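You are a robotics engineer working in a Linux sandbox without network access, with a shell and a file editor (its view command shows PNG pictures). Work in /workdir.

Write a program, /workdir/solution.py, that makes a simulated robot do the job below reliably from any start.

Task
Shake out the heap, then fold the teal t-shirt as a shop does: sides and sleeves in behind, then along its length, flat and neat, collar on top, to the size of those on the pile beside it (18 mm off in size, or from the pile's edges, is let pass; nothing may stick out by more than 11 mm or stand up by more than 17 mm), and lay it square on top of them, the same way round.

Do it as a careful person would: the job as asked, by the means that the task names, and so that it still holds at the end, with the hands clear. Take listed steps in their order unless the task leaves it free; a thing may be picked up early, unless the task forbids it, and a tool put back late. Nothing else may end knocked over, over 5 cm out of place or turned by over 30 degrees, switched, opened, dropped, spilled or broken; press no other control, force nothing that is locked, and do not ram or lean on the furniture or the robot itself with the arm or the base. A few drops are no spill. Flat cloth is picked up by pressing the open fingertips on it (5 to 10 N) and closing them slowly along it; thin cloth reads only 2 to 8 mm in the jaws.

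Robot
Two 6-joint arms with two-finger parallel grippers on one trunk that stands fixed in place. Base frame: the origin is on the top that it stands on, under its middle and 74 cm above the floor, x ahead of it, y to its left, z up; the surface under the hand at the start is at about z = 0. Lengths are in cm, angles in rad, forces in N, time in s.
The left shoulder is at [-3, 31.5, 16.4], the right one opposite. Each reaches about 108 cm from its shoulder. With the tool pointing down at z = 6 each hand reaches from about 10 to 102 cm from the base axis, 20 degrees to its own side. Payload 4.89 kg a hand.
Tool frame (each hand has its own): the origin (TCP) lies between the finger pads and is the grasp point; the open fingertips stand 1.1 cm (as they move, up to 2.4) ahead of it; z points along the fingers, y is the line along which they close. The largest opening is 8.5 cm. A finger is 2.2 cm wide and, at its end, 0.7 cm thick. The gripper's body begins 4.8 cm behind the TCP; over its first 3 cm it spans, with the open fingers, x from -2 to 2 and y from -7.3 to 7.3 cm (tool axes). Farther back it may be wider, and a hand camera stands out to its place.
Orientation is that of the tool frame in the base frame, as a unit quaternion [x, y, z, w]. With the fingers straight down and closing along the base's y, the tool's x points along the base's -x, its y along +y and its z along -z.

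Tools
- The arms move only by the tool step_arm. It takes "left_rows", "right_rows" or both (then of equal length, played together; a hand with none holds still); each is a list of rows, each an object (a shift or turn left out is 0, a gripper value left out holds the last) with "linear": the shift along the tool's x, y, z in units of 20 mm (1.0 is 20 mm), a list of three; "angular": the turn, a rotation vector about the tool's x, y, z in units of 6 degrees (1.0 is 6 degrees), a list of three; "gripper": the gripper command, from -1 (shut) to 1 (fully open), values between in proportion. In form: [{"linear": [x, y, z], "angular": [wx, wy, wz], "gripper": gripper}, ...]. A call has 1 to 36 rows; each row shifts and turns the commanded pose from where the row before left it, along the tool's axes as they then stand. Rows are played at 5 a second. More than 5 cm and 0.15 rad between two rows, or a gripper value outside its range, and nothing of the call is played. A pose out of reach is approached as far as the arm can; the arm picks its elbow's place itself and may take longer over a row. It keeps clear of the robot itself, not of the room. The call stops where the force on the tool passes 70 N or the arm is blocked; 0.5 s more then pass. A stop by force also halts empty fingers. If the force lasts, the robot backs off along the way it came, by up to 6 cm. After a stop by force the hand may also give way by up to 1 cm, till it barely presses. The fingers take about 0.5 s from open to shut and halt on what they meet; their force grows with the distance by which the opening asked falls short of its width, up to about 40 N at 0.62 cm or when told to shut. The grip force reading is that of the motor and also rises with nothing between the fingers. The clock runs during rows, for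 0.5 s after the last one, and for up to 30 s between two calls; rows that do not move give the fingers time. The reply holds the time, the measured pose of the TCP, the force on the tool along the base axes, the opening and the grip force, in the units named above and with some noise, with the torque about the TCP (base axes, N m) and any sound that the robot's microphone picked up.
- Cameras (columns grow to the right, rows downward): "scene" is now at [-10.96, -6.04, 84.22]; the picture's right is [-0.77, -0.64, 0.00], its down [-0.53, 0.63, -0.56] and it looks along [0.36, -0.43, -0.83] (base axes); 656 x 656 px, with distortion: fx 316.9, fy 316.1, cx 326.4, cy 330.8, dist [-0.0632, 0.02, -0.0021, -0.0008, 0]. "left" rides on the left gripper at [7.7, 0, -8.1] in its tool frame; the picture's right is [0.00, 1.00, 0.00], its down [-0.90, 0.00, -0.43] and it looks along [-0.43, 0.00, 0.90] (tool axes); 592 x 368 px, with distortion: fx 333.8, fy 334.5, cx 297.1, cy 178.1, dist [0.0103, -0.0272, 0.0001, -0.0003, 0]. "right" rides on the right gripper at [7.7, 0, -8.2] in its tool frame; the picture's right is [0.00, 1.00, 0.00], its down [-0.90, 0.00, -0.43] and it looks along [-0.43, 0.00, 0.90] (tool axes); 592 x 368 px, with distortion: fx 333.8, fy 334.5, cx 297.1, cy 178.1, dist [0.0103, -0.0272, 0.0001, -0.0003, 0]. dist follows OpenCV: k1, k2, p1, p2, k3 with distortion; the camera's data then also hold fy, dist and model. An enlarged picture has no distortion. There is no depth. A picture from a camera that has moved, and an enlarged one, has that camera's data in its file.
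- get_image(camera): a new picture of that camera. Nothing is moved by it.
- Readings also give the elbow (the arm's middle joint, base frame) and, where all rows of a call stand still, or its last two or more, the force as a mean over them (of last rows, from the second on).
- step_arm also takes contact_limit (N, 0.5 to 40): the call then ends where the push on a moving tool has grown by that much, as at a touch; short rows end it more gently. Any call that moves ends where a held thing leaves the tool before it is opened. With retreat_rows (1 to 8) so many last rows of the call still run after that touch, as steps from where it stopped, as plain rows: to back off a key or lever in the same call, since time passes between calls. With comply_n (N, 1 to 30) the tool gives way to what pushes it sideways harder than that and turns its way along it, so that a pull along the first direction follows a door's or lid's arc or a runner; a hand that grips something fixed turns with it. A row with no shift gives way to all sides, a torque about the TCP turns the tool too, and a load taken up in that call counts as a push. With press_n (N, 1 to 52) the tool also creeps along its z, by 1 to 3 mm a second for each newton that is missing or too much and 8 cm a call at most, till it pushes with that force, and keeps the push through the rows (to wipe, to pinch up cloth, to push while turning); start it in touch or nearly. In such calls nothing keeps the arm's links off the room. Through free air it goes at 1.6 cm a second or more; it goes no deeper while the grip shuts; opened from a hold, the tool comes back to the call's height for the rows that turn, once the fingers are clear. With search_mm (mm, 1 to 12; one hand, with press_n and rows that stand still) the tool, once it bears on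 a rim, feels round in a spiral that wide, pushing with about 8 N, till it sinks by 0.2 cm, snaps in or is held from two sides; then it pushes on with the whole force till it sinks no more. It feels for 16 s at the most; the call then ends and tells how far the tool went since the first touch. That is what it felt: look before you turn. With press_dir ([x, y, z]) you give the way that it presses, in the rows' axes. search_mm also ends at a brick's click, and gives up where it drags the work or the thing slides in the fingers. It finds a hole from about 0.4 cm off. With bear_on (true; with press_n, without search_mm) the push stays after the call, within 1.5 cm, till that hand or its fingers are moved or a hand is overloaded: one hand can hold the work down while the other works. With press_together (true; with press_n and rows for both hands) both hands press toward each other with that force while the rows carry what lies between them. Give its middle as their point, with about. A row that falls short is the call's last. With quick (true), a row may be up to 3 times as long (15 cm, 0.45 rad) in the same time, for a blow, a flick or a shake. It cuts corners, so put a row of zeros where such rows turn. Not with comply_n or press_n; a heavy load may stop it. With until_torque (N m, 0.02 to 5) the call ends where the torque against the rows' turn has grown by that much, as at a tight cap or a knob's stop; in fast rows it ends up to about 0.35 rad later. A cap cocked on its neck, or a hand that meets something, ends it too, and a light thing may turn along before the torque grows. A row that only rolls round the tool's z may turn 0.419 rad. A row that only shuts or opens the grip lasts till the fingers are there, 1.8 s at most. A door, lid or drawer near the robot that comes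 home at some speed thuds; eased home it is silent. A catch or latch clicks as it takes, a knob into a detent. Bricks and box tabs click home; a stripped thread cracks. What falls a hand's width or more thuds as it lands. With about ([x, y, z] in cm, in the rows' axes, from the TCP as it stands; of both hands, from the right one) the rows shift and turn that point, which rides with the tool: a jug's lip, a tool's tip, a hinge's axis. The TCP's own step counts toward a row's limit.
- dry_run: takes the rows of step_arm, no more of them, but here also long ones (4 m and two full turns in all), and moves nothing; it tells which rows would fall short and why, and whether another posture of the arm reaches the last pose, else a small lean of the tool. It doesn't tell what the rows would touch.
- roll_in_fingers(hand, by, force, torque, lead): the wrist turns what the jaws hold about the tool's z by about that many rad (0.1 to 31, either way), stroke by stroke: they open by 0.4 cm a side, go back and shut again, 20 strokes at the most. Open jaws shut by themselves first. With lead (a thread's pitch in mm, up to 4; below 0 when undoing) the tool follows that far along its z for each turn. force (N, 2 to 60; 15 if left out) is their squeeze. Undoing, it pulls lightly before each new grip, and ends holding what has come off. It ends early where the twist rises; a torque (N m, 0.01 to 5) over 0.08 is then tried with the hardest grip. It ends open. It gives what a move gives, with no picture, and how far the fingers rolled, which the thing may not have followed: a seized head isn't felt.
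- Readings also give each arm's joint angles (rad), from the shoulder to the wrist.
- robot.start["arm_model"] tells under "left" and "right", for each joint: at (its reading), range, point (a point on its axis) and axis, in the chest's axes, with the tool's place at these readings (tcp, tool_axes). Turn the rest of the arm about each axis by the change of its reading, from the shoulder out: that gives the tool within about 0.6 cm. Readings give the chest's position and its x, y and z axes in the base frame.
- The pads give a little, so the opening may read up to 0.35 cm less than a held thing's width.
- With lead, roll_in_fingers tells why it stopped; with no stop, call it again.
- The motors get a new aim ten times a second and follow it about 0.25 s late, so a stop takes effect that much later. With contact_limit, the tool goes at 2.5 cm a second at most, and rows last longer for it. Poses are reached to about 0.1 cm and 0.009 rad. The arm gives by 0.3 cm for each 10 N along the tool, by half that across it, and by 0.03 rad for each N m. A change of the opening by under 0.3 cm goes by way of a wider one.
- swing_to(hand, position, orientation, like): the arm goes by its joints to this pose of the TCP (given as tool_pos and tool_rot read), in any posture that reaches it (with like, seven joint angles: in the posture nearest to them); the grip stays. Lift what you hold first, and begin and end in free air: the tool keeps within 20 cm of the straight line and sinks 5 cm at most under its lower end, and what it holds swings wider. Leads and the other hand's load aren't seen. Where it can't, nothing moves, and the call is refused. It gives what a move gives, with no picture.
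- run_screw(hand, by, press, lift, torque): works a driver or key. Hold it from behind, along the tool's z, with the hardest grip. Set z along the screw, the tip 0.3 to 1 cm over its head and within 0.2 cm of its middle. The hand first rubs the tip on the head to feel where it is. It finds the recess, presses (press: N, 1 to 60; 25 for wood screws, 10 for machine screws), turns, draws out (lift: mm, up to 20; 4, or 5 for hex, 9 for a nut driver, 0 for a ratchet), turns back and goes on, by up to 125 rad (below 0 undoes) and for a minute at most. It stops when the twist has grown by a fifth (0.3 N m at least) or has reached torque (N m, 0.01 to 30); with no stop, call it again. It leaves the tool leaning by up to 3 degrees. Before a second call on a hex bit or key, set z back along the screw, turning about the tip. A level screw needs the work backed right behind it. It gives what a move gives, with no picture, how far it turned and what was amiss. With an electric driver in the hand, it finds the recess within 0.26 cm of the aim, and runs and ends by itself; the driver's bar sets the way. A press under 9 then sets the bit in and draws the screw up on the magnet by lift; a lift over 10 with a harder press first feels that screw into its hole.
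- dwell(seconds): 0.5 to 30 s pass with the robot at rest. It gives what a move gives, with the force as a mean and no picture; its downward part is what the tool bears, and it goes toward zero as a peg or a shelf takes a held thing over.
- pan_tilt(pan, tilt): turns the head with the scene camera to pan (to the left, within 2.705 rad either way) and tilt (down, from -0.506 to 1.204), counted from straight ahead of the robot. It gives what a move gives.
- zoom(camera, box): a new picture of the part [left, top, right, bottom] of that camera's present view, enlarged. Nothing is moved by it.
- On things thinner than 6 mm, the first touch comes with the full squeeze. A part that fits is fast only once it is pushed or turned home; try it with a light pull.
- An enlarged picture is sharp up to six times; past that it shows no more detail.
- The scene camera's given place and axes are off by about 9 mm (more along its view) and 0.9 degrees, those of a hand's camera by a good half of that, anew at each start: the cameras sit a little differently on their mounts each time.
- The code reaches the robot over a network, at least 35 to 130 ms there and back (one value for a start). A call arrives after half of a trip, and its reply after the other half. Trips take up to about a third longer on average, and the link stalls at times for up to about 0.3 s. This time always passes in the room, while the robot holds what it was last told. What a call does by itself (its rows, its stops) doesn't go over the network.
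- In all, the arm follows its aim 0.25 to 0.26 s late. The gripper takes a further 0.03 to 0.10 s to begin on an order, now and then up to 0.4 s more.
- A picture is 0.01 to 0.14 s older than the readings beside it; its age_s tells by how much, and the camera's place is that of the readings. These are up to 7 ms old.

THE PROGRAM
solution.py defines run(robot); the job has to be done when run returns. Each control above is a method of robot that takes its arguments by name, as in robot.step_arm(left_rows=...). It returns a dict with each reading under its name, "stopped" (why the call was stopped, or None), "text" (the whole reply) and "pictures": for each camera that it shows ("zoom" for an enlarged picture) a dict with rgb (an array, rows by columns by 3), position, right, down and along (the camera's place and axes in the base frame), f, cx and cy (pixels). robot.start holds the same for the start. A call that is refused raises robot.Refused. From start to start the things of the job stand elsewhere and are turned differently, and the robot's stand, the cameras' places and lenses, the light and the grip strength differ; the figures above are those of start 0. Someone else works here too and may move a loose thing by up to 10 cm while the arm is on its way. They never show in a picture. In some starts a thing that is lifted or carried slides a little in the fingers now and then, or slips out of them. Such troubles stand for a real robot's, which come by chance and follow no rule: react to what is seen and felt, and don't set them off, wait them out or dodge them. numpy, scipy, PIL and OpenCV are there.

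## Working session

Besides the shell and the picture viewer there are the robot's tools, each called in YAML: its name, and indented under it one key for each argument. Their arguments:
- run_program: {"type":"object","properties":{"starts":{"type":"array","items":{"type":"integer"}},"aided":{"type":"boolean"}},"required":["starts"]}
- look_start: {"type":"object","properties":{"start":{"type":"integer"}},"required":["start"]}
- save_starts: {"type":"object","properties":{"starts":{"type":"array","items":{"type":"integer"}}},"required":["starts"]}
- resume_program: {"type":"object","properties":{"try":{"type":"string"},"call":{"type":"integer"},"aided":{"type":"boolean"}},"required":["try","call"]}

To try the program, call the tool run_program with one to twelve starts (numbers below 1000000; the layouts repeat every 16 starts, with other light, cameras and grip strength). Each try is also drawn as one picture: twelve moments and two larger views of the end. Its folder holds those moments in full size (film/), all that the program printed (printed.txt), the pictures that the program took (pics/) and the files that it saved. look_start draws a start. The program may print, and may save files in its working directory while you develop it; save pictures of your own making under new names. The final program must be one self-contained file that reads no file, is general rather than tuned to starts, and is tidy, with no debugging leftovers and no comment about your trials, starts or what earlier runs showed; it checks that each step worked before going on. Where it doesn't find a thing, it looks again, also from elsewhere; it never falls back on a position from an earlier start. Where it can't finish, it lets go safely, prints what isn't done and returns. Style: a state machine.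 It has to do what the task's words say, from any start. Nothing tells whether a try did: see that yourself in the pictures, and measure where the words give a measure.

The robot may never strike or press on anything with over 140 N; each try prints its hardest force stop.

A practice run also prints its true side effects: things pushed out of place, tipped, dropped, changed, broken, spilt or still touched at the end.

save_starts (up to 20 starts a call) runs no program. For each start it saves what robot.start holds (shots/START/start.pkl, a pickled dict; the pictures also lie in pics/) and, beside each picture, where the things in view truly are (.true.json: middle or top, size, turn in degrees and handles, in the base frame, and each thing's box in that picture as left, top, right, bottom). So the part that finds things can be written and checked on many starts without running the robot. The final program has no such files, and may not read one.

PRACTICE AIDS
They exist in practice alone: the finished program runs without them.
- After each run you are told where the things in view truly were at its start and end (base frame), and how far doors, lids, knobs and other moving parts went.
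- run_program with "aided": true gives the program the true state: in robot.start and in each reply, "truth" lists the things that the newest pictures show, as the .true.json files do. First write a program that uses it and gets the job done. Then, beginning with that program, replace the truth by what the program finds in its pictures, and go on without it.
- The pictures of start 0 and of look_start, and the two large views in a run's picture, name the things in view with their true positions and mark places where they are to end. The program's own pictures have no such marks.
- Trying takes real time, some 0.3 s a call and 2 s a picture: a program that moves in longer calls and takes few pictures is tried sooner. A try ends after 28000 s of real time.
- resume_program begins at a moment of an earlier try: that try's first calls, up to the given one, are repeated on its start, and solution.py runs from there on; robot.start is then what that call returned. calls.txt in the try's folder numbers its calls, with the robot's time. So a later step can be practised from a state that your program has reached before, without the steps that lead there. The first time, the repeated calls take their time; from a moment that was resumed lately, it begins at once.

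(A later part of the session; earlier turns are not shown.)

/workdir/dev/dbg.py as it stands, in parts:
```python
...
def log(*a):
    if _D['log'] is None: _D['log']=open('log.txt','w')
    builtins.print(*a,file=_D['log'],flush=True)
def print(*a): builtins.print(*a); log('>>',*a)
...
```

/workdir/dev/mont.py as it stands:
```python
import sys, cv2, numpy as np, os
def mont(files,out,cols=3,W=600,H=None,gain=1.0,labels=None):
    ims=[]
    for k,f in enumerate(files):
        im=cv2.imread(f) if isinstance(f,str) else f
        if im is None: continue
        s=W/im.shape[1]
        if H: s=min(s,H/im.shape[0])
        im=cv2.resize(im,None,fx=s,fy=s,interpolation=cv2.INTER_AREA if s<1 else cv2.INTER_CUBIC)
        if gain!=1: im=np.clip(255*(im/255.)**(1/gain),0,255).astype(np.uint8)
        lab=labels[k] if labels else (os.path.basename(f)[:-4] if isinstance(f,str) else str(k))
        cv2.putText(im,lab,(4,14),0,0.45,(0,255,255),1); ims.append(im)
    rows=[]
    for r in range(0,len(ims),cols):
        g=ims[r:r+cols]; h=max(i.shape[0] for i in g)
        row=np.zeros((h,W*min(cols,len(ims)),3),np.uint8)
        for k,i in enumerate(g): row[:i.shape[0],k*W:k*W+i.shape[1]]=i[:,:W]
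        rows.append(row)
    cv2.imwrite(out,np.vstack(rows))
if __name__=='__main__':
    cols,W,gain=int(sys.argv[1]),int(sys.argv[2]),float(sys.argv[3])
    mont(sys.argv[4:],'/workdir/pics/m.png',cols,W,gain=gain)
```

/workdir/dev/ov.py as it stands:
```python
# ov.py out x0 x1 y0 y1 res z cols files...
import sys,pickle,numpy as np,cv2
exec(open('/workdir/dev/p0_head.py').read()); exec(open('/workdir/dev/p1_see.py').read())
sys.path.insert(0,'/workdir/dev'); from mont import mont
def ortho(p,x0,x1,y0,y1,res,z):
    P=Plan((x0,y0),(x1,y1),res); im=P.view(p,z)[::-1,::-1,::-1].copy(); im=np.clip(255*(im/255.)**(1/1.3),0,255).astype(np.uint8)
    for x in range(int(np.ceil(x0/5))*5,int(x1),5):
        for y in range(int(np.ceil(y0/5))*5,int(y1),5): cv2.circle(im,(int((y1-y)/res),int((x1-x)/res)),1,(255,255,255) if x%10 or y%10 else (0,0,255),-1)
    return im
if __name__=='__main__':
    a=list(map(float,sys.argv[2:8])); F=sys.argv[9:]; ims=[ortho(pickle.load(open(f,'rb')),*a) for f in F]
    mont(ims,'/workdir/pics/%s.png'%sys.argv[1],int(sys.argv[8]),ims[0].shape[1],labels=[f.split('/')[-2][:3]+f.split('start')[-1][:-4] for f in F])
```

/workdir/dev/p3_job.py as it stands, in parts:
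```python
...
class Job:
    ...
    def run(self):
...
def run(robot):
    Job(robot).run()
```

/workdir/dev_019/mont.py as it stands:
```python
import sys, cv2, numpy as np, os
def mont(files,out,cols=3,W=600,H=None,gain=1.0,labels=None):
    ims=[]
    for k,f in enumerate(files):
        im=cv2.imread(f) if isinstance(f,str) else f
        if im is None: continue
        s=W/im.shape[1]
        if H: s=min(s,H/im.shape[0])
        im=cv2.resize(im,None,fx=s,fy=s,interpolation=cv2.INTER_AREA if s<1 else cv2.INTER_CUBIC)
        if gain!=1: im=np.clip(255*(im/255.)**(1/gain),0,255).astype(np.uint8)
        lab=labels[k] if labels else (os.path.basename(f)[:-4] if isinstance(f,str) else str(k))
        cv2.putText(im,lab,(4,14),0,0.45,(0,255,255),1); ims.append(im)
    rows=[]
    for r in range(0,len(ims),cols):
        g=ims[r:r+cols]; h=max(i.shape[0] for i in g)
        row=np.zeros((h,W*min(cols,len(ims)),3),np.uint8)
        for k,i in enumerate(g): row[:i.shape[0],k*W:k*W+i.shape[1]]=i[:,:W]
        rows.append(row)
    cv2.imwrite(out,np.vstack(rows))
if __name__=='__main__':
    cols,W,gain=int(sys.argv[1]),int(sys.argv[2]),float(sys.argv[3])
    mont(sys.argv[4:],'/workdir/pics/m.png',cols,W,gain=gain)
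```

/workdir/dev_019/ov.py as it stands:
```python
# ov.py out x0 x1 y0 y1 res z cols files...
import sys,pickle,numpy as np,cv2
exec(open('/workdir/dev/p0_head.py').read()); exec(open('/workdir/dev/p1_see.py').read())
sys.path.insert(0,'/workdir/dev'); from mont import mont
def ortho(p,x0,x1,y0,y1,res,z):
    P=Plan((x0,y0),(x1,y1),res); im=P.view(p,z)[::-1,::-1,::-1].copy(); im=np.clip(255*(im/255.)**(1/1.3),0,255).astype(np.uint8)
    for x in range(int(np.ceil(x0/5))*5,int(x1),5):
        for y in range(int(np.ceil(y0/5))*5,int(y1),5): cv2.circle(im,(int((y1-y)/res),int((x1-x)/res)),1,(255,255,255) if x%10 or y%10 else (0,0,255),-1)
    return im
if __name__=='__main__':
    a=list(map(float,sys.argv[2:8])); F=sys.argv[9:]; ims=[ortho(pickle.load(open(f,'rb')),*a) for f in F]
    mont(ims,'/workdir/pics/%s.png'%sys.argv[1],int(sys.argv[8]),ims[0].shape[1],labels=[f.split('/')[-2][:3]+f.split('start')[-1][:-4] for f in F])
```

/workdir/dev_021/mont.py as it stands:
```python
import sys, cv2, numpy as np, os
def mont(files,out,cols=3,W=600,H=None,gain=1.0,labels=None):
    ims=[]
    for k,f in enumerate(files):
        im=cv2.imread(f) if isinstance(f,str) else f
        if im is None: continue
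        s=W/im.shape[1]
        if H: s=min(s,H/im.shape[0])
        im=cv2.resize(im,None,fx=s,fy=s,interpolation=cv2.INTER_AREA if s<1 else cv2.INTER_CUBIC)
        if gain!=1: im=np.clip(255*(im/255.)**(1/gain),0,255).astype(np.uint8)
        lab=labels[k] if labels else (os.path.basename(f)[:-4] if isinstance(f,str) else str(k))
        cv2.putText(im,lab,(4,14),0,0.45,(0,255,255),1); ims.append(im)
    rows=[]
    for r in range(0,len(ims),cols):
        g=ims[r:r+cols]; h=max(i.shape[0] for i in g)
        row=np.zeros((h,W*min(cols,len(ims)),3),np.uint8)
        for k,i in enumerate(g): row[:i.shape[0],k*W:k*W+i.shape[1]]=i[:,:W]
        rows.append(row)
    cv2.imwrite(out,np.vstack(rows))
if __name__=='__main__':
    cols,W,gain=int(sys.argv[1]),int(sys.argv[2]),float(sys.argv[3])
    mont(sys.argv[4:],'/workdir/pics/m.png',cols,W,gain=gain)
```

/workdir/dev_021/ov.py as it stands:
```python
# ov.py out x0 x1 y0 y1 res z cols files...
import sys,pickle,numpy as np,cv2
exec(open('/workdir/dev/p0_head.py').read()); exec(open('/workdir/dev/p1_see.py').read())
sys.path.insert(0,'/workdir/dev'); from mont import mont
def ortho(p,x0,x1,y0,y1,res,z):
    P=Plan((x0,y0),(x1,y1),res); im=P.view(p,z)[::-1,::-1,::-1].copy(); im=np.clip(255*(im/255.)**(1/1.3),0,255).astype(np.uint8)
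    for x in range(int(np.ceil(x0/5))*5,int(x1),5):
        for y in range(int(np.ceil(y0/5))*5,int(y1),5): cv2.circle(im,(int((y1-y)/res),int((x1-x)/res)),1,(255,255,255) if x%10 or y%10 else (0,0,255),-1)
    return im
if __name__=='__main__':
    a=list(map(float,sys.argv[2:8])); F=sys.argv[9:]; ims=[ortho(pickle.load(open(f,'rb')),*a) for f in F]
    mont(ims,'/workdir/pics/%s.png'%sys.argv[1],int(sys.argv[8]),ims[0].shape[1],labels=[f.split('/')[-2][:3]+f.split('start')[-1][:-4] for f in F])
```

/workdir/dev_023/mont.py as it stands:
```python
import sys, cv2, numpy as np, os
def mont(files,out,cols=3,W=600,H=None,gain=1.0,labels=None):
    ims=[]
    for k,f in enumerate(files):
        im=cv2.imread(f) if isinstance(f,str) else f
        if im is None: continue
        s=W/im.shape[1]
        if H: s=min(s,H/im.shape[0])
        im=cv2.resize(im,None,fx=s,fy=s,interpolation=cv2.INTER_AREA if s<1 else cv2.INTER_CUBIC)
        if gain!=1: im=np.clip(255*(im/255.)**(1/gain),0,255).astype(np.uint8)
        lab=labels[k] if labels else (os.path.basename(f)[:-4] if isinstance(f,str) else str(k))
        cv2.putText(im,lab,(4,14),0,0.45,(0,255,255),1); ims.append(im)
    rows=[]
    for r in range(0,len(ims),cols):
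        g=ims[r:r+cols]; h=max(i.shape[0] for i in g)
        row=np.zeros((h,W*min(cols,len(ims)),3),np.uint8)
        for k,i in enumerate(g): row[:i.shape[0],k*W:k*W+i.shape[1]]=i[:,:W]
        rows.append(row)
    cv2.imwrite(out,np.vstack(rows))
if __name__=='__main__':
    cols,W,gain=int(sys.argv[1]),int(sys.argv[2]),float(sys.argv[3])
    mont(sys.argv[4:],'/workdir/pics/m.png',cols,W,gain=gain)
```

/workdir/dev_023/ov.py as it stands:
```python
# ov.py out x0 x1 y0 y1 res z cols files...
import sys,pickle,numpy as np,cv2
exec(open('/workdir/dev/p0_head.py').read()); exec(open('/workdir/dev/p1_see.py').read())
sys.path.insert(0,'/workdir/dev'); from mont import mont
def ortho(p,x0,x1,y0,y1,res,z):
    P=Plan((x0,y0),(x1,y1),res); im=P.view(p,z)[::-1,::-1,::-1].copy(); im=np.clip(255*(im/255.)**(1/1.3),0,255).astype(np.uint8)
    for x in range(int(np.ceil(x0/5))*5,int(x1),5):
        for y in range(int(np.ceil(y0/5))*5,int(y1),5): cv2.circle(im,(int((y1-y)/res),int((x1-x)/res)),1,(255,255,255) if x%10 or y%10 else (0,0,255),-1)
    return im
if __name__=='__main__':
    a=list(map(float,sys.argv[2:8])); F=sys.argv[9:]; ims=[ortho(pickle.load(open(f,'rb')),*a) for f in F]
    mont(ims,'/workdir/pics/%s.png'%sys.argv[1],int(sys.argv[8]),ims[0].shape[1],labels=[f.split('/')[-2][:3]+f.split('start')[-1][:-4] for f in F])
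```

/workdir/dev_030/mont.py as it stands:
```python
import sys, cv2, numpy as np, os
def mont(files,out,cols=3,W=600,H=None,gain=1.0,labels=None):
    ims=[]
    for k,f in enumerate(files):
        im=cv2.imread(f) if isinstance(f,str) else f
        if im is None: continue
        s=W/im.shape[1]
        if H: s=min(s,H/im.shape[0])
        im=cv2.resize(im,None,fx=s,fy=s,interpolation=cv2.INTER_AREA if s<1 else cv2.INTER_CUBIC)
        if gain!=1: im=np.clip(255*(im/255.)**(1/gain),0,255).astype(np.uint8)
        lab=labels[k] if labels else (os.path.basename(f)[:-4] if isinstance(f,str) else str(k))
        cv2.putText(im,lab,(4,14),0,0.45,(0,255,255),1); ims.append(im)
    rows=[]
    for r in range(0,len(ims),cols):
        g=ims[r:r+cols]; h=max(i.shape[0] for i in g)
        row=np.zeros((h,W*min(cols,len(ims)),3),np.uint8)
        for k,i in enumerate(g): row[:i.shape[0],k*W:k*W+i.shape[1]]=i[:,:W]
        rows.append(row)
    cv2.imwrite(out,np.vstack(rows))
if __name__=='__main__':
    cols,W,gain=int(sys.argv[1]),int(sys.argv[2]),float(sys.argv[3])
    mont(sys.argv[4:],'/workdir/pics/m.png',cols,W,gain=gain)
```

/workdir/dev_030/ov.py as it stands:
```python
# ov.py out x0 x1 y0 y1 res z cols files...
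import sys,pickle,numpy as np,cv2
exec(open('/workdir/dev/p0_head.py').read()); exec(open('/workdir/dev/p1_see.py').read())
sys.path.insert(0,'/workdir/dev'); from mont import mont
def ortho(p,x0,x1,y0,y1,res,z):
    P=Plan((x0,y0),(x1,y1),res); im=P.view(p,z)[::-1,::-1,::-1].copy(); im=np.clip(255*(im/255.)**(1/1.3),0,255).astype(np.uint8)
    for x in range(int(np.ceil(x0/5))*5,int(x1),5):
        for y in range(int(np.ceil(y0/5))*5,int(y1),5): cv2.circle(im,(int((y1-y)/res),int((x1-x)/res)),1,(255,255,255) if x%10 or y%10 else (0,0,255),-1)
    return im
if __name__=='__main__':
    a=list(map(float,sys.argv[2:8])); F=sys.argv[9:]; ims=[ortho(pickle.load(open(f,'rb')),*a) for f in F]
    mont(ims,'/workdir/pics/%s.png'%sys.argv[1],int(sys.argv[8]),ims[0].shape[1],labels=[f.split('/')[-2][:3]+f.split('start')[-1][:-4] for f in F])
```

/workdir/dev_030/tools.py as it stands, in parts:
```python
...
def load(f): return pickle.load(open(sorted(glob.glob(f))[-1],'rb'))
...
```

View /workdir/pics/m.png

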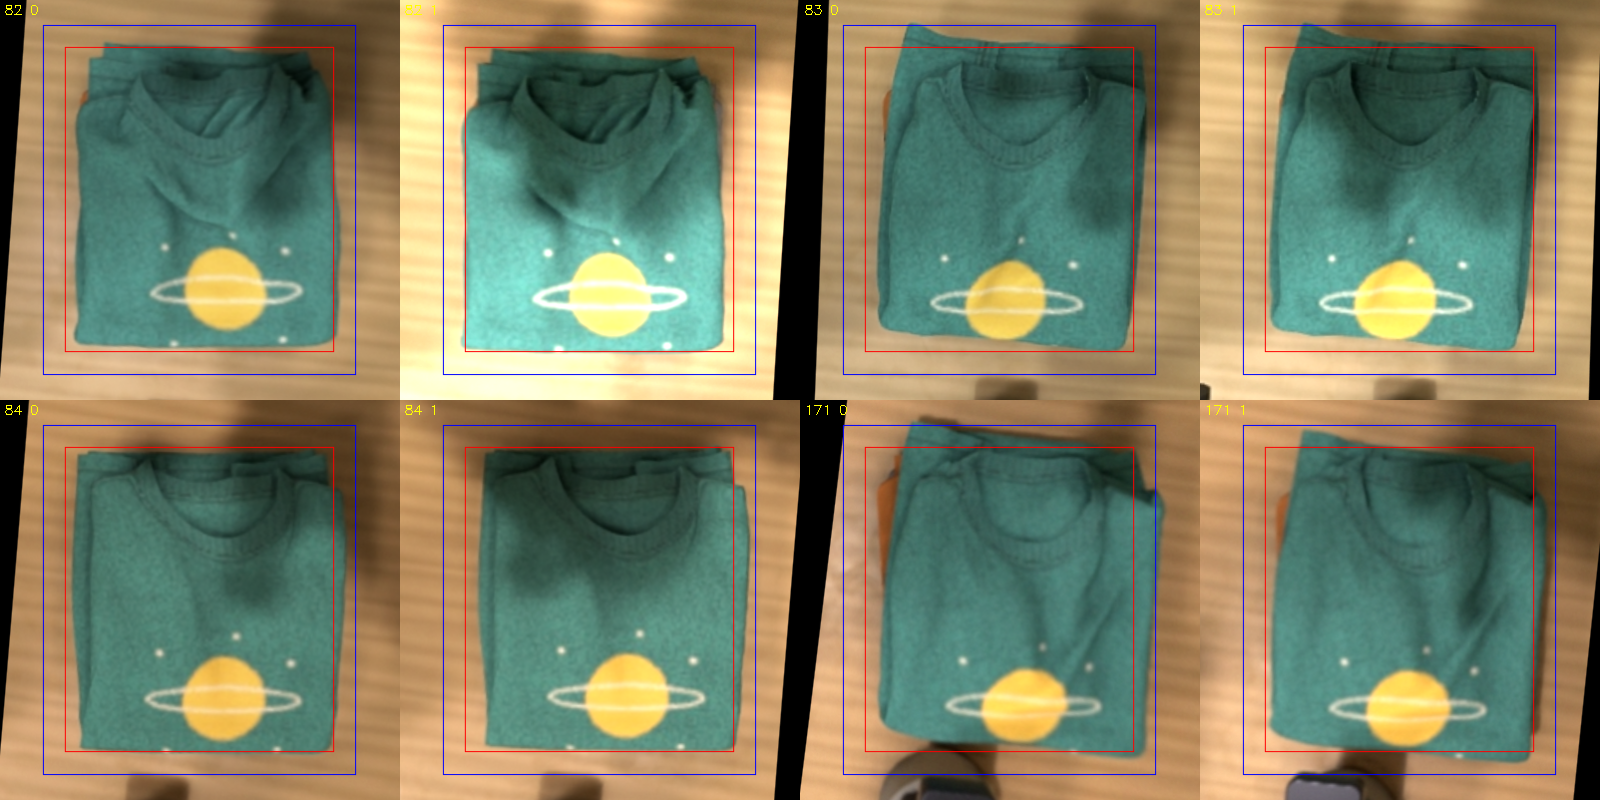

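```bash
cd /workdir; for s in 60 61 62 64 66 67 71; do grep -B4 'on the pile:' runs/030_start$s/log.txt | grep '  T.*teal' | awk '{printf "%s ", $NF}'; echo; done;  for s in 76 77 78 79 80 81 82 83 84 171; do grep -B4 'folded shirt:' runs/031_start$s/log.txt | grep '  T.*teal' | head -1 | cut -c12-200; done; python3 dev/mont.py 3 520 1.3 $(for s in 76 77 78 79 80 81 82 83 171; do ls runs/031_start$s/*profile_l.jpg; done)
```

```text
7.3 7.3 
7.2 7.2 
7.4 7.4 
7.4 7.4 
7.9 8.0 
7.3 7.3 
7.1 7.1 
 teal t-shirt [52.5,0.8,1.3] [[64.6,11.1,1.2],[42.4,11.9,2.0],[43.8,-10.6,1.2],[64.0,-9.4,1.0]] 5.8
 teal t-shirt [51.2,0.3,1.3] [[41.6,11.2,1.5],[40.4,-9.4,1.4],[63.3,-9.8,0.7],[63.5,9.5,0.4]] 3.9
 teal t-shirt [50.6,1.3,1.2] [[62.8,12.1,1.1],[40.6,12.1,0.8],[40.3,-9.3,2.8],[62.5,-9.1,0.9]] 3.4
 teal t-shirt [50.3,2.5,1.4] [[62.1,13.4,0.2],[39.5,11.5,2.1],[41.4,-9.5,1.7],[63.1,-6.8,0.7]] 4.9
 teal t-shirt [51.4,-1.0,1.4] [[41.6,10.3,2.3],[40.3,-11.1,1.8],[63.5,-10.9,0.2],[62.8,9.1,1.0]] 3.8
 teal t-shirt [52.3,1.9,1.3] [[64.2,13.5,0.2],[42.1,12.7,1.9],[42.1,-9.5,1.9],[63.9,-7.8,0.4]] 4.7
 teal t-shirt [53.9,1.5,1.4] [[65.8,10.2,0.2],[43.3,11.2,2.7],[43.5,-9.8,1.6],[65.5,-6.1,0.2]] 4.4
 teal t-shirt [50.2,1.7,1.5] [[62.9,11.9,0.6],[40.4,11.5,1.4],[40.1,-8.5,1.7],[63.3,-7.7,0.3]] 5.0
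 teal t-shirt [51.4,0.6,1.4] [[62.3,11.5,0.2],[40.2,10.2,1.0],[41.6,-10.0,2.7],[63.5,-7.5,0.2]] 3.9
 teal t-shirt [46.1,0.5,1.4] [[58.2,11.7,1.1],[35.4,9.8,1.1],[38.0,-11.1,0.5],[60.2,-7.1,0.9]] 4.0
```

View /workdir/pics/m.png

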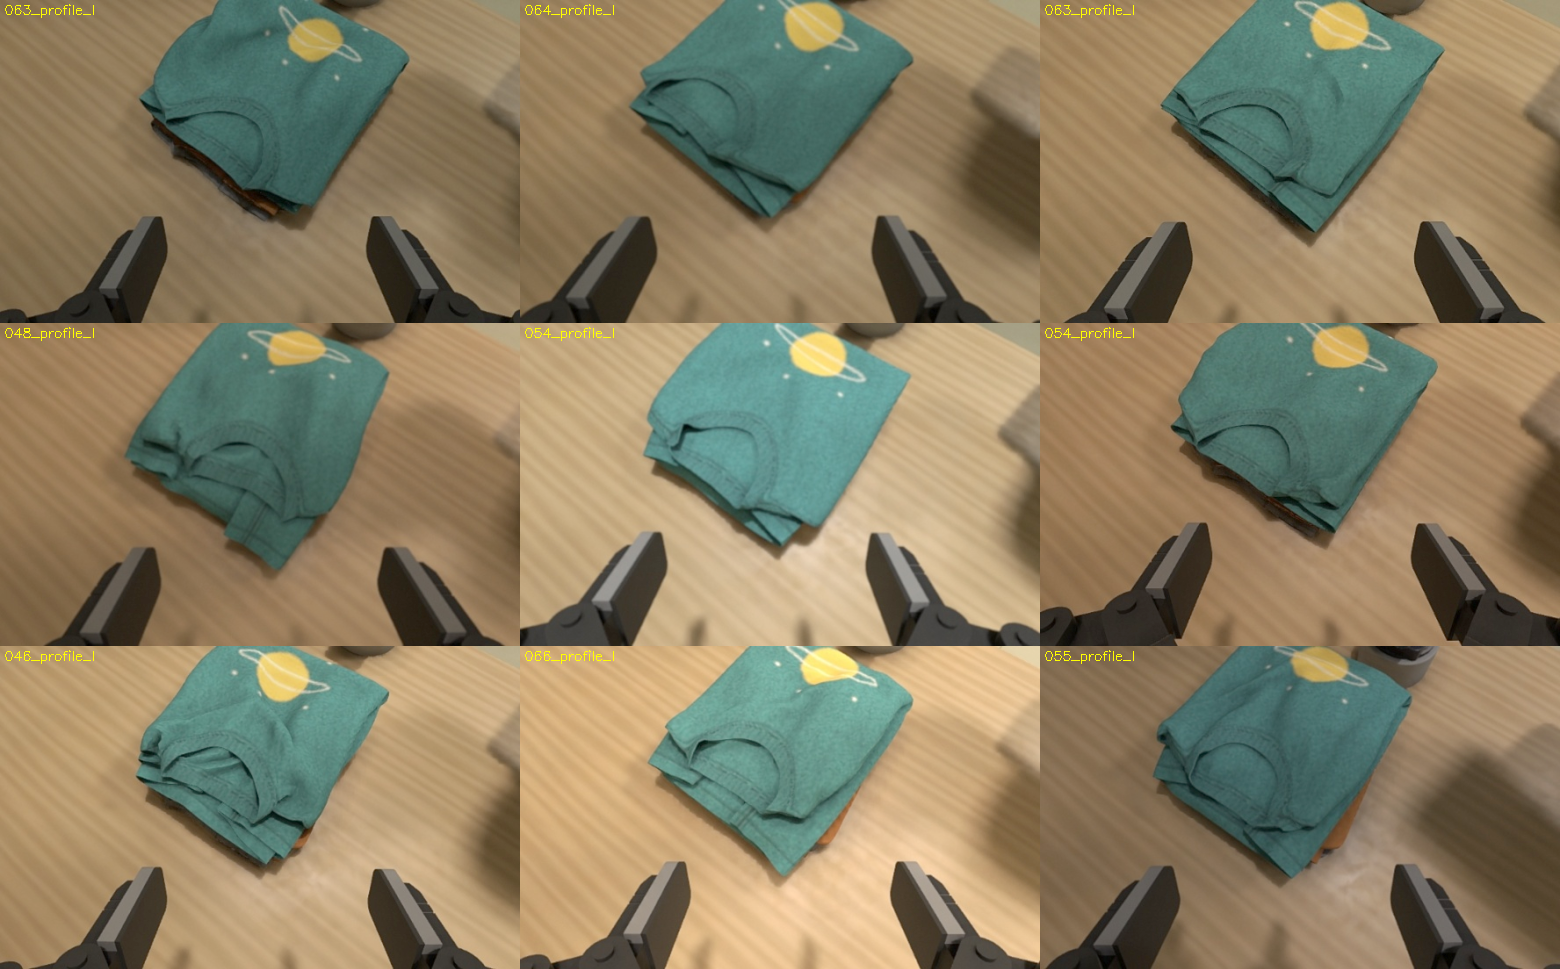

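```bash
cd /workdir; python3 - <<'EOF'
import re,glob,subprocess
F=[];G=[]
for s in (76,77,78,79,80,81,82,83,84,171):
    L=open('runs/031_start%d/log.txt'%s).read()
    i=L.index('folded shirt:'); j=L.rfind('strip:',0,i)
    F.append('runs/031_start%d/'%s+re.findall(r'pic (\S+)',L[:j])[-1]+'.pkl')
    G.append('runs/031_start%d/'%s+re.findall(r'pic (\S+)',L[:i])[-1]+'.pkl')
subprocess.run(['python3','dev/ov.py','m','8','44','-16','18','0.11','0.8','5']+F)
subprocess.run(['python3','dev/ov.py','m2','34','70','-16','18','0.11','1.5','5']+G)
import cv2,numpy as np
cv2.imwrite('pics/m.png',np.vstack([cv2.imread('pics/m.png'),cv2.imread('pics/m2.png')]))
EOF
```

```text
(no output)
```

View /workdir/pics/m.png

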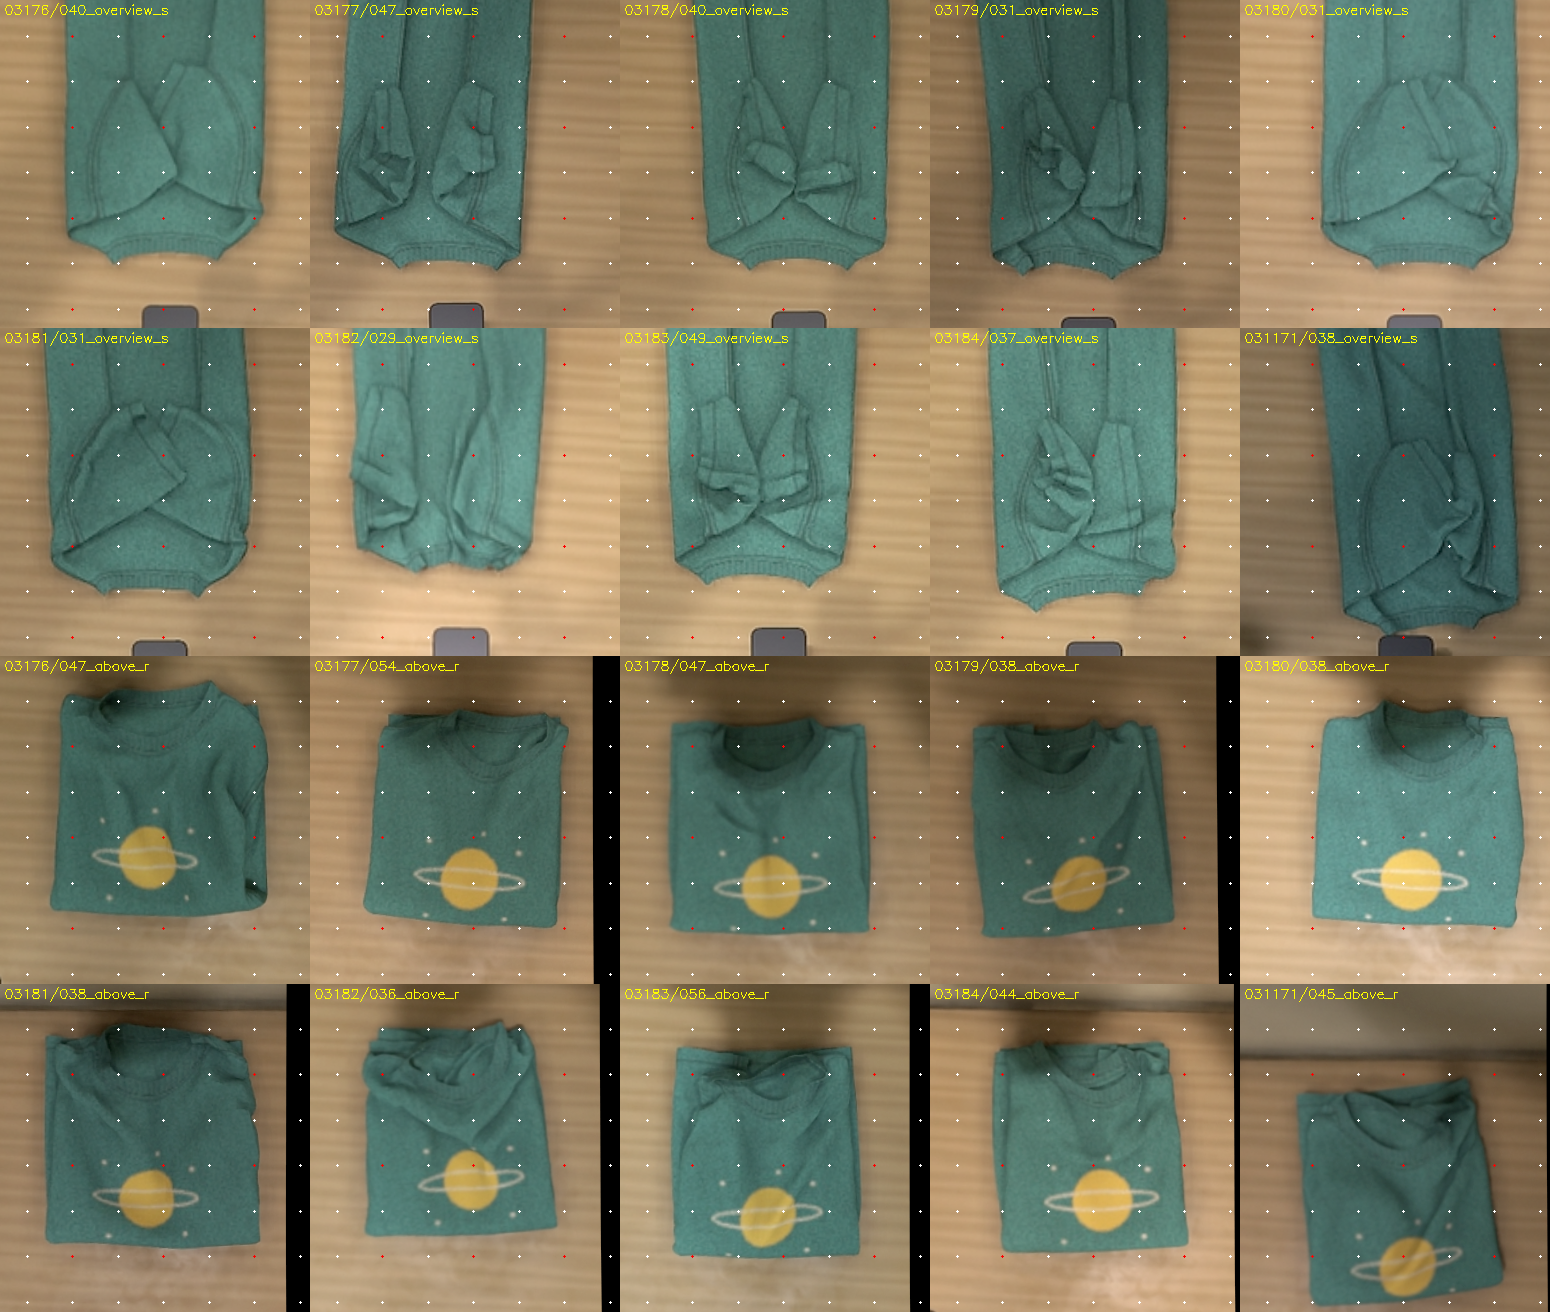

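```bash
cd /workdir; for s in 76 77 78 79 80 81 82 83 84 170 171 107; do echo -n "$s: "; grep -o ' t [0-9.]* r[0-9]*' runs/031_start$s/log.txt | awk 'NR==30||NR==60||NR==90{printf "%s/%s ",$2,$3} {l=$2"/"$3} END{print l}'; done; for s in 76 78 80; do echo == $s; grep -B9 -m1 'held thing left the tool; the commanded pose is now the measured one$' runs/031_start$s/log.txt | cut -c1-190 | tail -7; done; echo; grep -B8 -m1 'setback: a hand did' runs/031_start170/log.txt | cut -c1-260; for s in 78 83 84; do grep -B6 -m1 'setback: the left hand holds' runs/031_start$s/log.txt | grep -v stops | cut -c1-200; done
```

```text
76: 61.0/r999 132.5/r2160 209.4/r3196 397.6/r4173
77: 56.8/r1015 125.5/r2268 184.0/r3027 335.6/r4314
78: 59.9/r1159 129.8/r2224 195.2/r2954 305.9/r3721
79: 57.3/r1069 129.8/r2041 201.9/r2836 361.2/r4557
80: 63.0/r1198 136.3/r2195 211.8/r2728 401.6/r4525
81: 64.0/r1083 139.6/r2100 213.3/r2585 406.2/r4543
82: 55.8/r871 124.0/r2014 195.0/r2780 231.0/r3150
83: 62.3/r1045 129.9/r2178 207.2/r3308 394.4/r4497
84: 60.9/r1051 134.9/r2194 207.8/r2793 308.9/r3639
170: 59.1/r730 129.1/r1911 190.7/r2463 296.4/r2712
171: 55.6/r861 127.5/r2188 194.3/r3039 409.6/r4827
107: 60.9/r820 120.1/r1970 202.8/r3204 363.8/r4646
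== 76
#152 drag<slide_pile t 242.6 r3493 | 17.7 -76.0 5.7 F 0.0 -1.1 1.1 o8.5 g0
#153 drag<slide_pile t 244.7 r3496 | 17.7 -76.2 3.1 F 0.3 0.5 0.7 o8.5 g0
    ! stopped in row 4 (right hand): the force on the tool changed by as much as was asked; the commanded pose now lies on the row's line, as far along as the tool got
#154 drag<slide_pile t 247.1 r3499 | 17.5 -76.4 2.4 F 6.0 4.2 29.5 o8.61 g2
#155 follow<drag t 254.6 r3510 | 42.1 -32.9 2.3 F 1.1 -14.6 32.6 o8.65 g3
#156 follow<drag t 258.1 r3515 | 31.8 -19.2 2.7 F 1.4 2.5 5.6 o8.55 g1
    ! stopped in row 14 (right hand): the held thing left the tool; the commanded pose is now the measured one
== 78
#142 drag<slide_pile t 204.6 r2978 | 22.8 -71.9 6.1 F 0.0 0.6 -0.3 o8.5 g0
#143 drag<slide_pile t 206.6 r2981 | 22.8 -72.0 3.1 F 0.3 -0.5 0.4 o8.5 g0
    ! stopped in row 4 (right hand): the force on the tool changed by as much as was asked; the commanded pose now lies on the row's line, as far along as the tool got
#144 drag<slide_pile t 209.0 r2987 | 22.6 -72.0 2.4 F 7.4 6.2 28.4 o8.62 g2
#145 follow<drag t 216.4 r3001 | 41.1 -26.0 2.3 F -0.6 -13.8 29.2 o8.63 g3
#146 follow<drag t 220.7 r3011 | 30.1 -2.5 2.7 F 2.4 4.3 5.7 o8.55 g0
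    ! stopped in row 19 (right hand): the held thing left the tool; the commanded pose is now the measured one
== 80
#116 drag<slide_pile t 178.1 r2657 | 26.1 -65.5 5.4 F -0.7 -0.8 0.1 o8.5 g0
#117 drag<slide_pile t 180.1 r2660 | 26.1 -65.5 3.1 F 0.5 -0.1 -0.2 o8.5 g0
    ! stopped in row 4 (right hand): the force on the tool changed by as much as was asked; the commanded pose now lies on the row's line, as far along as the tool got
#118 drag<slide_pile t 182.5 r2664 | 26.0 -65.6 2.4 F 3.4 5.4 30.0 o8.55 g3
#119 follow<drag t 190.0 r2681 | 32.1 -21.4 2.3 F 2.6 -16.4 30.1 o8.62 g5
#120 follow<drag t 193.6 r2687 | 31.0 -0.7 2.7 F -1.9 -0.3 5.3 o8.59 g2
    ! stopped in row 13 (right hand): the held thing left the tool; the commanded pose is now the measured one

  - aim right [-0.8  1.4] 0.16
#109 locate<pinch t 166.5 r2364 | 11.7 9.9 14.1 F 0.6 0.6 -0.4 o8.46 g0 | 11.9 -3.0 13.9 F 1.5 0.1 0.4 o8.52 g0
   pic 034_aim_l #110
  - aim left [-0.8  1.4] 0.08
   pic 035_aim_r #111
  - aim right [-1.   1.6] 0.09
#112 pinch<fold_length t 169.0 r2383 | 11.8 11.0 2.0 F -0.9 -0.4 0.5 o4.35 g0 | 9.6 -3.4 3.5 F 0.2 0.8 -0.8 o4.35 g0
    ! right hand out of reach, approached as far as the arm can: row 4 (row 4: the arm would meet the robot's body; short by 1.4 cm and 0.0 rad)
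>>   setback: a hand did not get where it was sent
   pic 038_aim_l #115
  - aim left [0.  1.8] 0.08
   pic 039_aim_r #116
  - aim right [-0.4  1.8] 0.07
#117 pinch<fold_length t 170.8 r2614 | 16.0 8.1 0.6 F 0.2 0.3 0.4 o4.36 g0 | 15.7 -7.2 0.6 F 0.3 -0.2 0.4 o4.41 g0
#118 pinch<fold_length t 173.2 r2668 | 18.2 8.1 0.3 F -0.6 -0.1 9.1 o0.0 g17 | 17.8 -7.1 0.4 F -1.2 -0.8 8.5 o0.12 g36
>>   setback: the left hand holds nothing
   pic 047_aim_l #150
  - aim left [-0.8 -0.4] 0.10
   pic 048_aim_r #151
  - aim right [-1.2 -0.6] 0.09
#152 pinch<fold_length t 239.7 r3607 | 16.9 9.6 0.7 F -1.3 -0.4 1.1 o4.44 g0 | 16.4 -5.1 0.7 F 0.0 -0.4 0.0 o4.44 g1
#153 pinch<fold_length t 242.0 r3646 | 18.9 9.6 0.4 F -1.2 1.0 8.3 o0.01 g26 | 18.5 -5.1 0.4 F 0.2 0.8 8.1 o0.17 g32
>>   setback: the left hand holds nothing
   pic 035_aim_l #103
  - aim left [0.  0.4] 0.08
   pic 036_aim_r #104
  - aim right [0.2 0. ] 0.08
#105 pinch<fold_length t 153.0 r2403 | 14.9 8.7 0.6 F -0.4 0.5 -0.2 o4.4 g0 | 15.4 -6.5 0.6 F -0.6 -0.3 0.8 o4.43 g0
#106 pinch<fold_length t 155.2 r2445 | 16.9 8.7 0.4 F -2.4 0.1 8.3 o0.01 g32 | 17.5 -6.4 0.4 F -1.2 -0.1 9.7 o0.21 g42
>>   setback: the left hand holds nothing
```

```bash
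cd /workdir; for s in 80 81 171 107; do echo == $s; grep -B5 -m2 'setback: a hand did' runs/031_start$s/log.txt | grep -v 'stops so' | cut -c1-290; done; echo; grep -B4 'setback: stopped in row 6' runs/031_start171/log.txt runs/031_start82/log.txt | cut -c18-230; grep -A30 'on the pile:' runs/031_start77/log.txt | cut -c1-200 | grep -v 'pic\|^>> [0-9]'
```

```text
== 80
#181 pinch<take_one t 271.2 r3330 | 22.3 -0.9 4.8 F 2.4 0.3 3.5 o0.59 g19
>> 271 s: shake_out
#182 shake<shake_out t 274.7 r3429 | 50.0 29.8 30.0 F -1.0 0.1 0.2 o8.53 g0 | 38.1 26.2 59.8 F 0.6 -2.6 4.1 o0.47 g44
    ! right hand out of reach, approached as far as the arm can: row 13 (row 13: the arm would meet the other arm; short by 1.6 cm and 0.0 rad)
    ! the left forearm leant on something, up to 6 N
>>   setback: a hand did not get where it was sent
>> 275 s: recover
#183 let_go<recover t 275.5 r3448 | 38.1 26.1 59.7 F 0.6 -2.7 4.1 o0.47 g44
    ! right hand out of reach, approached as far as the arm can: row 1 (row 1: the arm would meet the other arm; short by 6.9 cm and 0.14 rad)
    ! the left forearm leant on something, up to 6 N
>>   setback: a hand did not get where it was sent
== 81
#179 pinch<take_one t 269.8 r3138 | 23.4 -0.0 4.8 F 3.1 -1.4 12.0 o0.69 g18
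>> 270 s: shake_out
#180 shake<shake_out t 273.4 r3271 | 50.0 30.1 30.0 F 0.1 -0.1 0.7 o8.51 g0 | 38.5 27.3 60.9 F 0.3 -0.6 4.4 o0.46 g41
    ! right hand out of reach, approached as far as the arm can: row 13 (row 13: the arm would meet the other arm; short by 2.6 cm and 0.0 rad)
    ! the left forearm leant on something, up to 6 N
>>   setback: a hand did not get where it was sent
>> 273 s: recover
#181 let_go<recover t 274.3 r3290 | 38.5 27.3 60.9 F -0.3 -1.3 5.9 o0.46 g41
    ! right hand out of reach, approached as far as the arm can: row 1 (row 1: the arm would meet the other arm; short by 7.3 cm and 0.14 rad)
    ! the left forearm leant on something, up to 6 N
>>   setback: a hand did not get where it was sent
== 171
>> 288 s: shake_out
#198 shake<shake_out t 291.9 r3959 | 50.1 30.1 30.2 F 0.0 0.3 0.6 o8.48 g0 | 37.5 25.9 59.8 F 0.2 -5.0 11.2 o0.68 g20
    ! right hand out of reach, approached as far as the arm can: row 14 (row 14: the arm would meet the other arm; short by 1.2 cm and 0.0 rad)
    ! the left forearm leant on something, up to 13 N
>>   setback: a hand did not get where it was sent
>> 292 s: recover
#199 let_go<recover t 292.6 r4000 | 37.5 25.9 59.8 F -0.3 -5.5 11.4 o0.68 g20
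    ! right hand out of reach, approached as far as the arm can: row 1 (row 1: the arm would meet the other arm; short by 6.8 cm and 0.14 rad)
    ! the left forearm leant on something, up to 14 N
>>   setback: a hand did not get where it was sent
== 107
#37 pinch<take_one t 47.8 r533 | 30.3 -9.6 0.2 F 0.4 -0.5 1.3 o4.0 g0
#38 pinch<take_one t 49.6 r584 | 29.9 -7.9 0.2 F -0.1 -2.9 8.9 o0.19 g34
#39 release<take_far_corner t 52.1 r631 | 35.9 27.5 11.1 F -1.1 -0.5 0.1 o2.95 g0
>> 52 s: shake_out
#40 shake<shake_out t 56.7 r725 | 50.1 29.7 29.9 F 0.0 -0.1 0.1 o2.95 g0 | 37.7 10.7 70.7 F 0.0 -0.2 -0.6 o0.19 g34
>>   setback: a hand did not get where it was sent

/log.txt-#89 spread<run t 136.3 r2272 | 26.2 20.2 14.8 F 0.1 -0.3 0.8 o0.19 g36 | 24.8 -9.2 14.5 F 0.0 0.3 0.1 o0.19 g36
/log.txt-    ! the right forearm leant on something, up to 26 N
/log.txt-    ! stops so far: 1
/log.txt-    ! stopped in row 6 (right hand): the arm was blocked; the commanded pose is now the measured one
/log.txt:>>   setback: stopped in row 6 (right hand): the arm was blocked; the commanded pose is now the measured one

log.txt-#30 release<take_far_corner t 34.6 r545 | 36.0 -27.8 10.4 F 0.8 0.3 0.0 o2.99 g0
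log.txt->> 35 s: shake_out
log.txt-#31 shake<shake_out t 36.3 r592 | 38.5 13.5 21.7 F -0.7 0.9 0.9 o0.0 g28 | 46.5 -29.5 25.5 F 0.7 -0.4 0.6 o2.99 g0
log.txt-    ! stopped in row 6 (left hand): the held thing left the tool; the commanded pose is now the measured one
log.txt:>>   setback: stopped in row 6 (left hand): the held thing left the tool; the commanded pose is now the measured one
>>   on the pile: 21.2 x 24.2 at (24.6, 2.0) heading -6, bulge 0.2; 0.7 from the edges
#208 push<push_pile_home t 310.4 r4051 | 23.6 15.4 -0.2 F 0.0 0.2 0.2 o7.99 g0
#209 push<push_pile_home t 311.8 r4052 | 23.6 15.5 -0.7 F 0.7 -0.2 0.8 o7.99 g0
    ! stopped in row 4 (right hand): the force on the tool changed by as much as was asked; the commanded pose now lies on the row's line, as far along as the tool got
#210 follow<push t 319.9 r4190 | 37.2 -51.7 0.3 F 0.0 3.6 9.5 o8.34 g6
#211 push<push_pile_home t 321.5 r4201 | 37.0 -49.5 14.0 F 0.2 -0.1 0.1 o8.5 g0
>>   pile: 21.0 x 24.0 at (33.1, -63.9) heading -20, bulge 0.2
#216 push<push_pile_home t 326.2 r4211 | 48.8 -69.6 0.1 F -0.1 -0.3 0.2 o8.05 g0
#217 push<push_pile_home t 327.8 r4212 | 48.9 -69.5 -0.7 F 0.3 -0.3 0.5 o8.05 g0
    ! stopped in row 5 (right hand): the force on the tool changed by as much as was asked; the commanded pose now lies on the row's line, as far along as the tool got
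#218 follow<push t 331.4 r4256 | 32.8 -62.1 -0.7 F 9.8 -3.2 -0.4 o8.13 g0
#219 push<push_pile_home t 333.1 r4280 | 34.2 -61.8 13.4 F 0.0 0.2 -0.7 o8.53 g0
>>   pile: 20.9 x 23.9 at (20.9, -62.5) heading -6, bulge 0.4
  T end teal t-shirt [19.8,-62.3,5.2] [[11.4,-50.4,5.9],[8.4,-71.0,5.1],[32.3,-72.5,3.4],[33.3,-53.5,5.1]] 7.4
  T end folded orang [21.1,-60.6,2.8] [21.5,24.4,2.1] -96.0 1 [1.4,4.2]
  T end folded grey  [20.4,-58.1,1.0] [21.5,24.4,2.1] -94.0 0 [-0.2,2.2]
#223 finish<finish t 335.6 r4314 | 31.8 -62.8 35.7 F 0.6 -0.6 -0.3 o8.53 g0
>> Done: the folded shirt lies square on the pile.
```

```bash
cd /workdir; grep -B6 -m1 'passed its limit' runs/031_start78/log.txt | cut -c1-220;  grep -B1 -A0 -m1 'stops so far' runs/031_start78/log.txt | cut -c1-200; echo; grep -B9 'setback: stopped in row 6' runs/031_start171/log.txt | cut -c1-200|head -6; grep 'pinch<fold_length' runs/031_start171/log.txt| cut -c1-200; grep -h 'leant' runs/03[01]_*/log.txt | sort | uniq -c; for s in 78 82 84; do grep -h 'follow<push' runs/031_start$s/log.txt | cut -c1-150; done; python3 - <<'EOF'
import pickle,glob
p=pickle.load(open(sorted(glob.glob('runs/031_start171/*_aim_r.pkl'))[0],'rb'))
import re
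L=open('runs/031_start171/log.txt').read(); i=L.index('setback: stopped in row 6'); n=re.findall(r'pic (\S+)',L[:i])[-1]
p=pickle.load(open('runs/031_start171/%s.pkl'%n,'rb')); print(n,{k:v for k,v in p['read'].items() if k.startswith('right')})
EOF
```

```text
#146 follow<drag t 220.7 r3011 | 30.1 -2.5 2.7 F 2.4 4.3 5.7 o8.55 g0
    ! stopped in row 19 (right hand): the held thing left the tool; the commanded pose is now the measured one
>>   setback: stopped in row 19 (right hand): the held thing left the tool; the commanded pose is now the measured one
>> 221 s: recover
#147 let_go<recover t 221.6 r3013 | 49.9 30.0 29.8 F -0.3 0.0 0.0 o4.0 g0 | 30.2 -2.5 3.4 F 0.1 1.3 3.7 o5.4 g0
    ! stops so far: 1, the hardest at 70 N
    ! stopped in row 1 (right hand): the force on the tool passed its limit at 70 N (the readings are from after the stop); the commanded pose is now the measured one
#147 let_go<recover t 221.6 r3013 | 49.9 30.0 29.8 F -0.3 0.0 0.0 o4.0 g0 | 30.2 -2.5 3.4 F 0.1 1.3 3.7 o5.4 g0
    ! stops so far: 1, the hardest at 70 N

   pic 025_aim_r #86
  - aim right [-0.8  0.6] 0.07
#87 pinch<take_pair t 132.9 r2199 | 23.1 21.2 0.5 F 0.0 0.2 0.2 o3.58 g0 | 21.5 -9.2 0.4 F -0.2 0.0 -0.9 o3.6 g0
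#88 pinch<take_pair t 134.6 r2231 | 24.8 21.0 0.2 F -6.2 1.7 28.8 o0.19 g36 | 23.2 -9.3 0.2 F -5.7 -4.0 29.1 o0.19 g36
>> 135 s: spread
#89 spread<run t 136.3 r2272 | 26.2 20.2 14.8 F 0.1 -0.3 0.8 o0.19 g36 | 24.8 -9.2 14.5 F 0.0 0.3 0.1 o0.19 g36
#138 pinch<fold_length t 207.9 r3168 | 11.4 4.7 0.6 F 0.5 0.0 -0.1 o4.38 g0 | 13.4 -10.1 0.2 F -0.5 -0.2 2.7 o4.37 g0
#139 pinch<fold_length t 210.2 r3217 | 13.4 4.9 0.4 F -3.0 -0.7 11.4 o0.19 g36 | 15.5 -9.9 0.3 F -3.3 -1.1 12.7 o0.33 g36
      1     ! the left forearm leant on something, up to 13 N
      2     ! the left forearm leant on something, up to 14 N
      8     ! the left forearm leant on something, up to 6 N
      1     ! the left forearm leant on something, up to 8 N
      1     ! the left forearm leant on something, up to 9 N
      1     ! the right forearm leant on something, up to 26 N
      1     ! the right forearm leant on something, up to 7 N
#194 follow<push t 288.5 r3614 | 35.0 -53.6 -0.4 F 0.5 0.6 0.8 o8.02 g1
#195 follow<push t 290.4 r3653 | 36.4 -60.4 -0.4 F 0.5 -0.1 0.2 o8.02 g0
#203 follow<push t 301.7 r3712 | 31.5 -70.7 -0.6 F 1.3 -0.2 0.2 o8.03 g0
#146 follow<push t 215.8 r3044 | 36.9 -54.9 -0.3 F -0.3 -0.4 0.4 o8.04 g0
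#154 follow<push t 226.8 r3138 | 33.2 -65.1 -0.5 F 0.7 -1.3 -0.8 o8.01 g0
#192 follow<push t 291.0 r3498 | 35.3 -55.9 -0.7 F 0.6 1.3 4.3 o8.08 g2
#193 follow<push t 293.0 r3549 | 36.7 -64.4 -0.5 F -0.2 0.8 0.1 o7.99 g0
#201 follow<push t 304.9 r3630 | 21.4 -76.6 -0.5 F 0.9 -1.1 -0.6 o8.0 g0
025_aim_r {'right_tool_pos': [23.69, -7.6, 15.71], 'right_tool_rot': [-0.681, 0.724, 0.001, -0.108], 'right_force': [0.2, -0.6, -0.1], 'right_wrist_torque': [0.01, 0.0, 0.02], 'right_opening': 8.52, 'right_grip_force': 0.0, 'right_joint angles': [0.744, -0.082, 0.0, 2.11, 1.812, 1.571, -0.768], 'right_elbow': [2.94, -43.9, 58.75], "right joints allow a turn about the tool's z of": [3.84, -2.269]}
```

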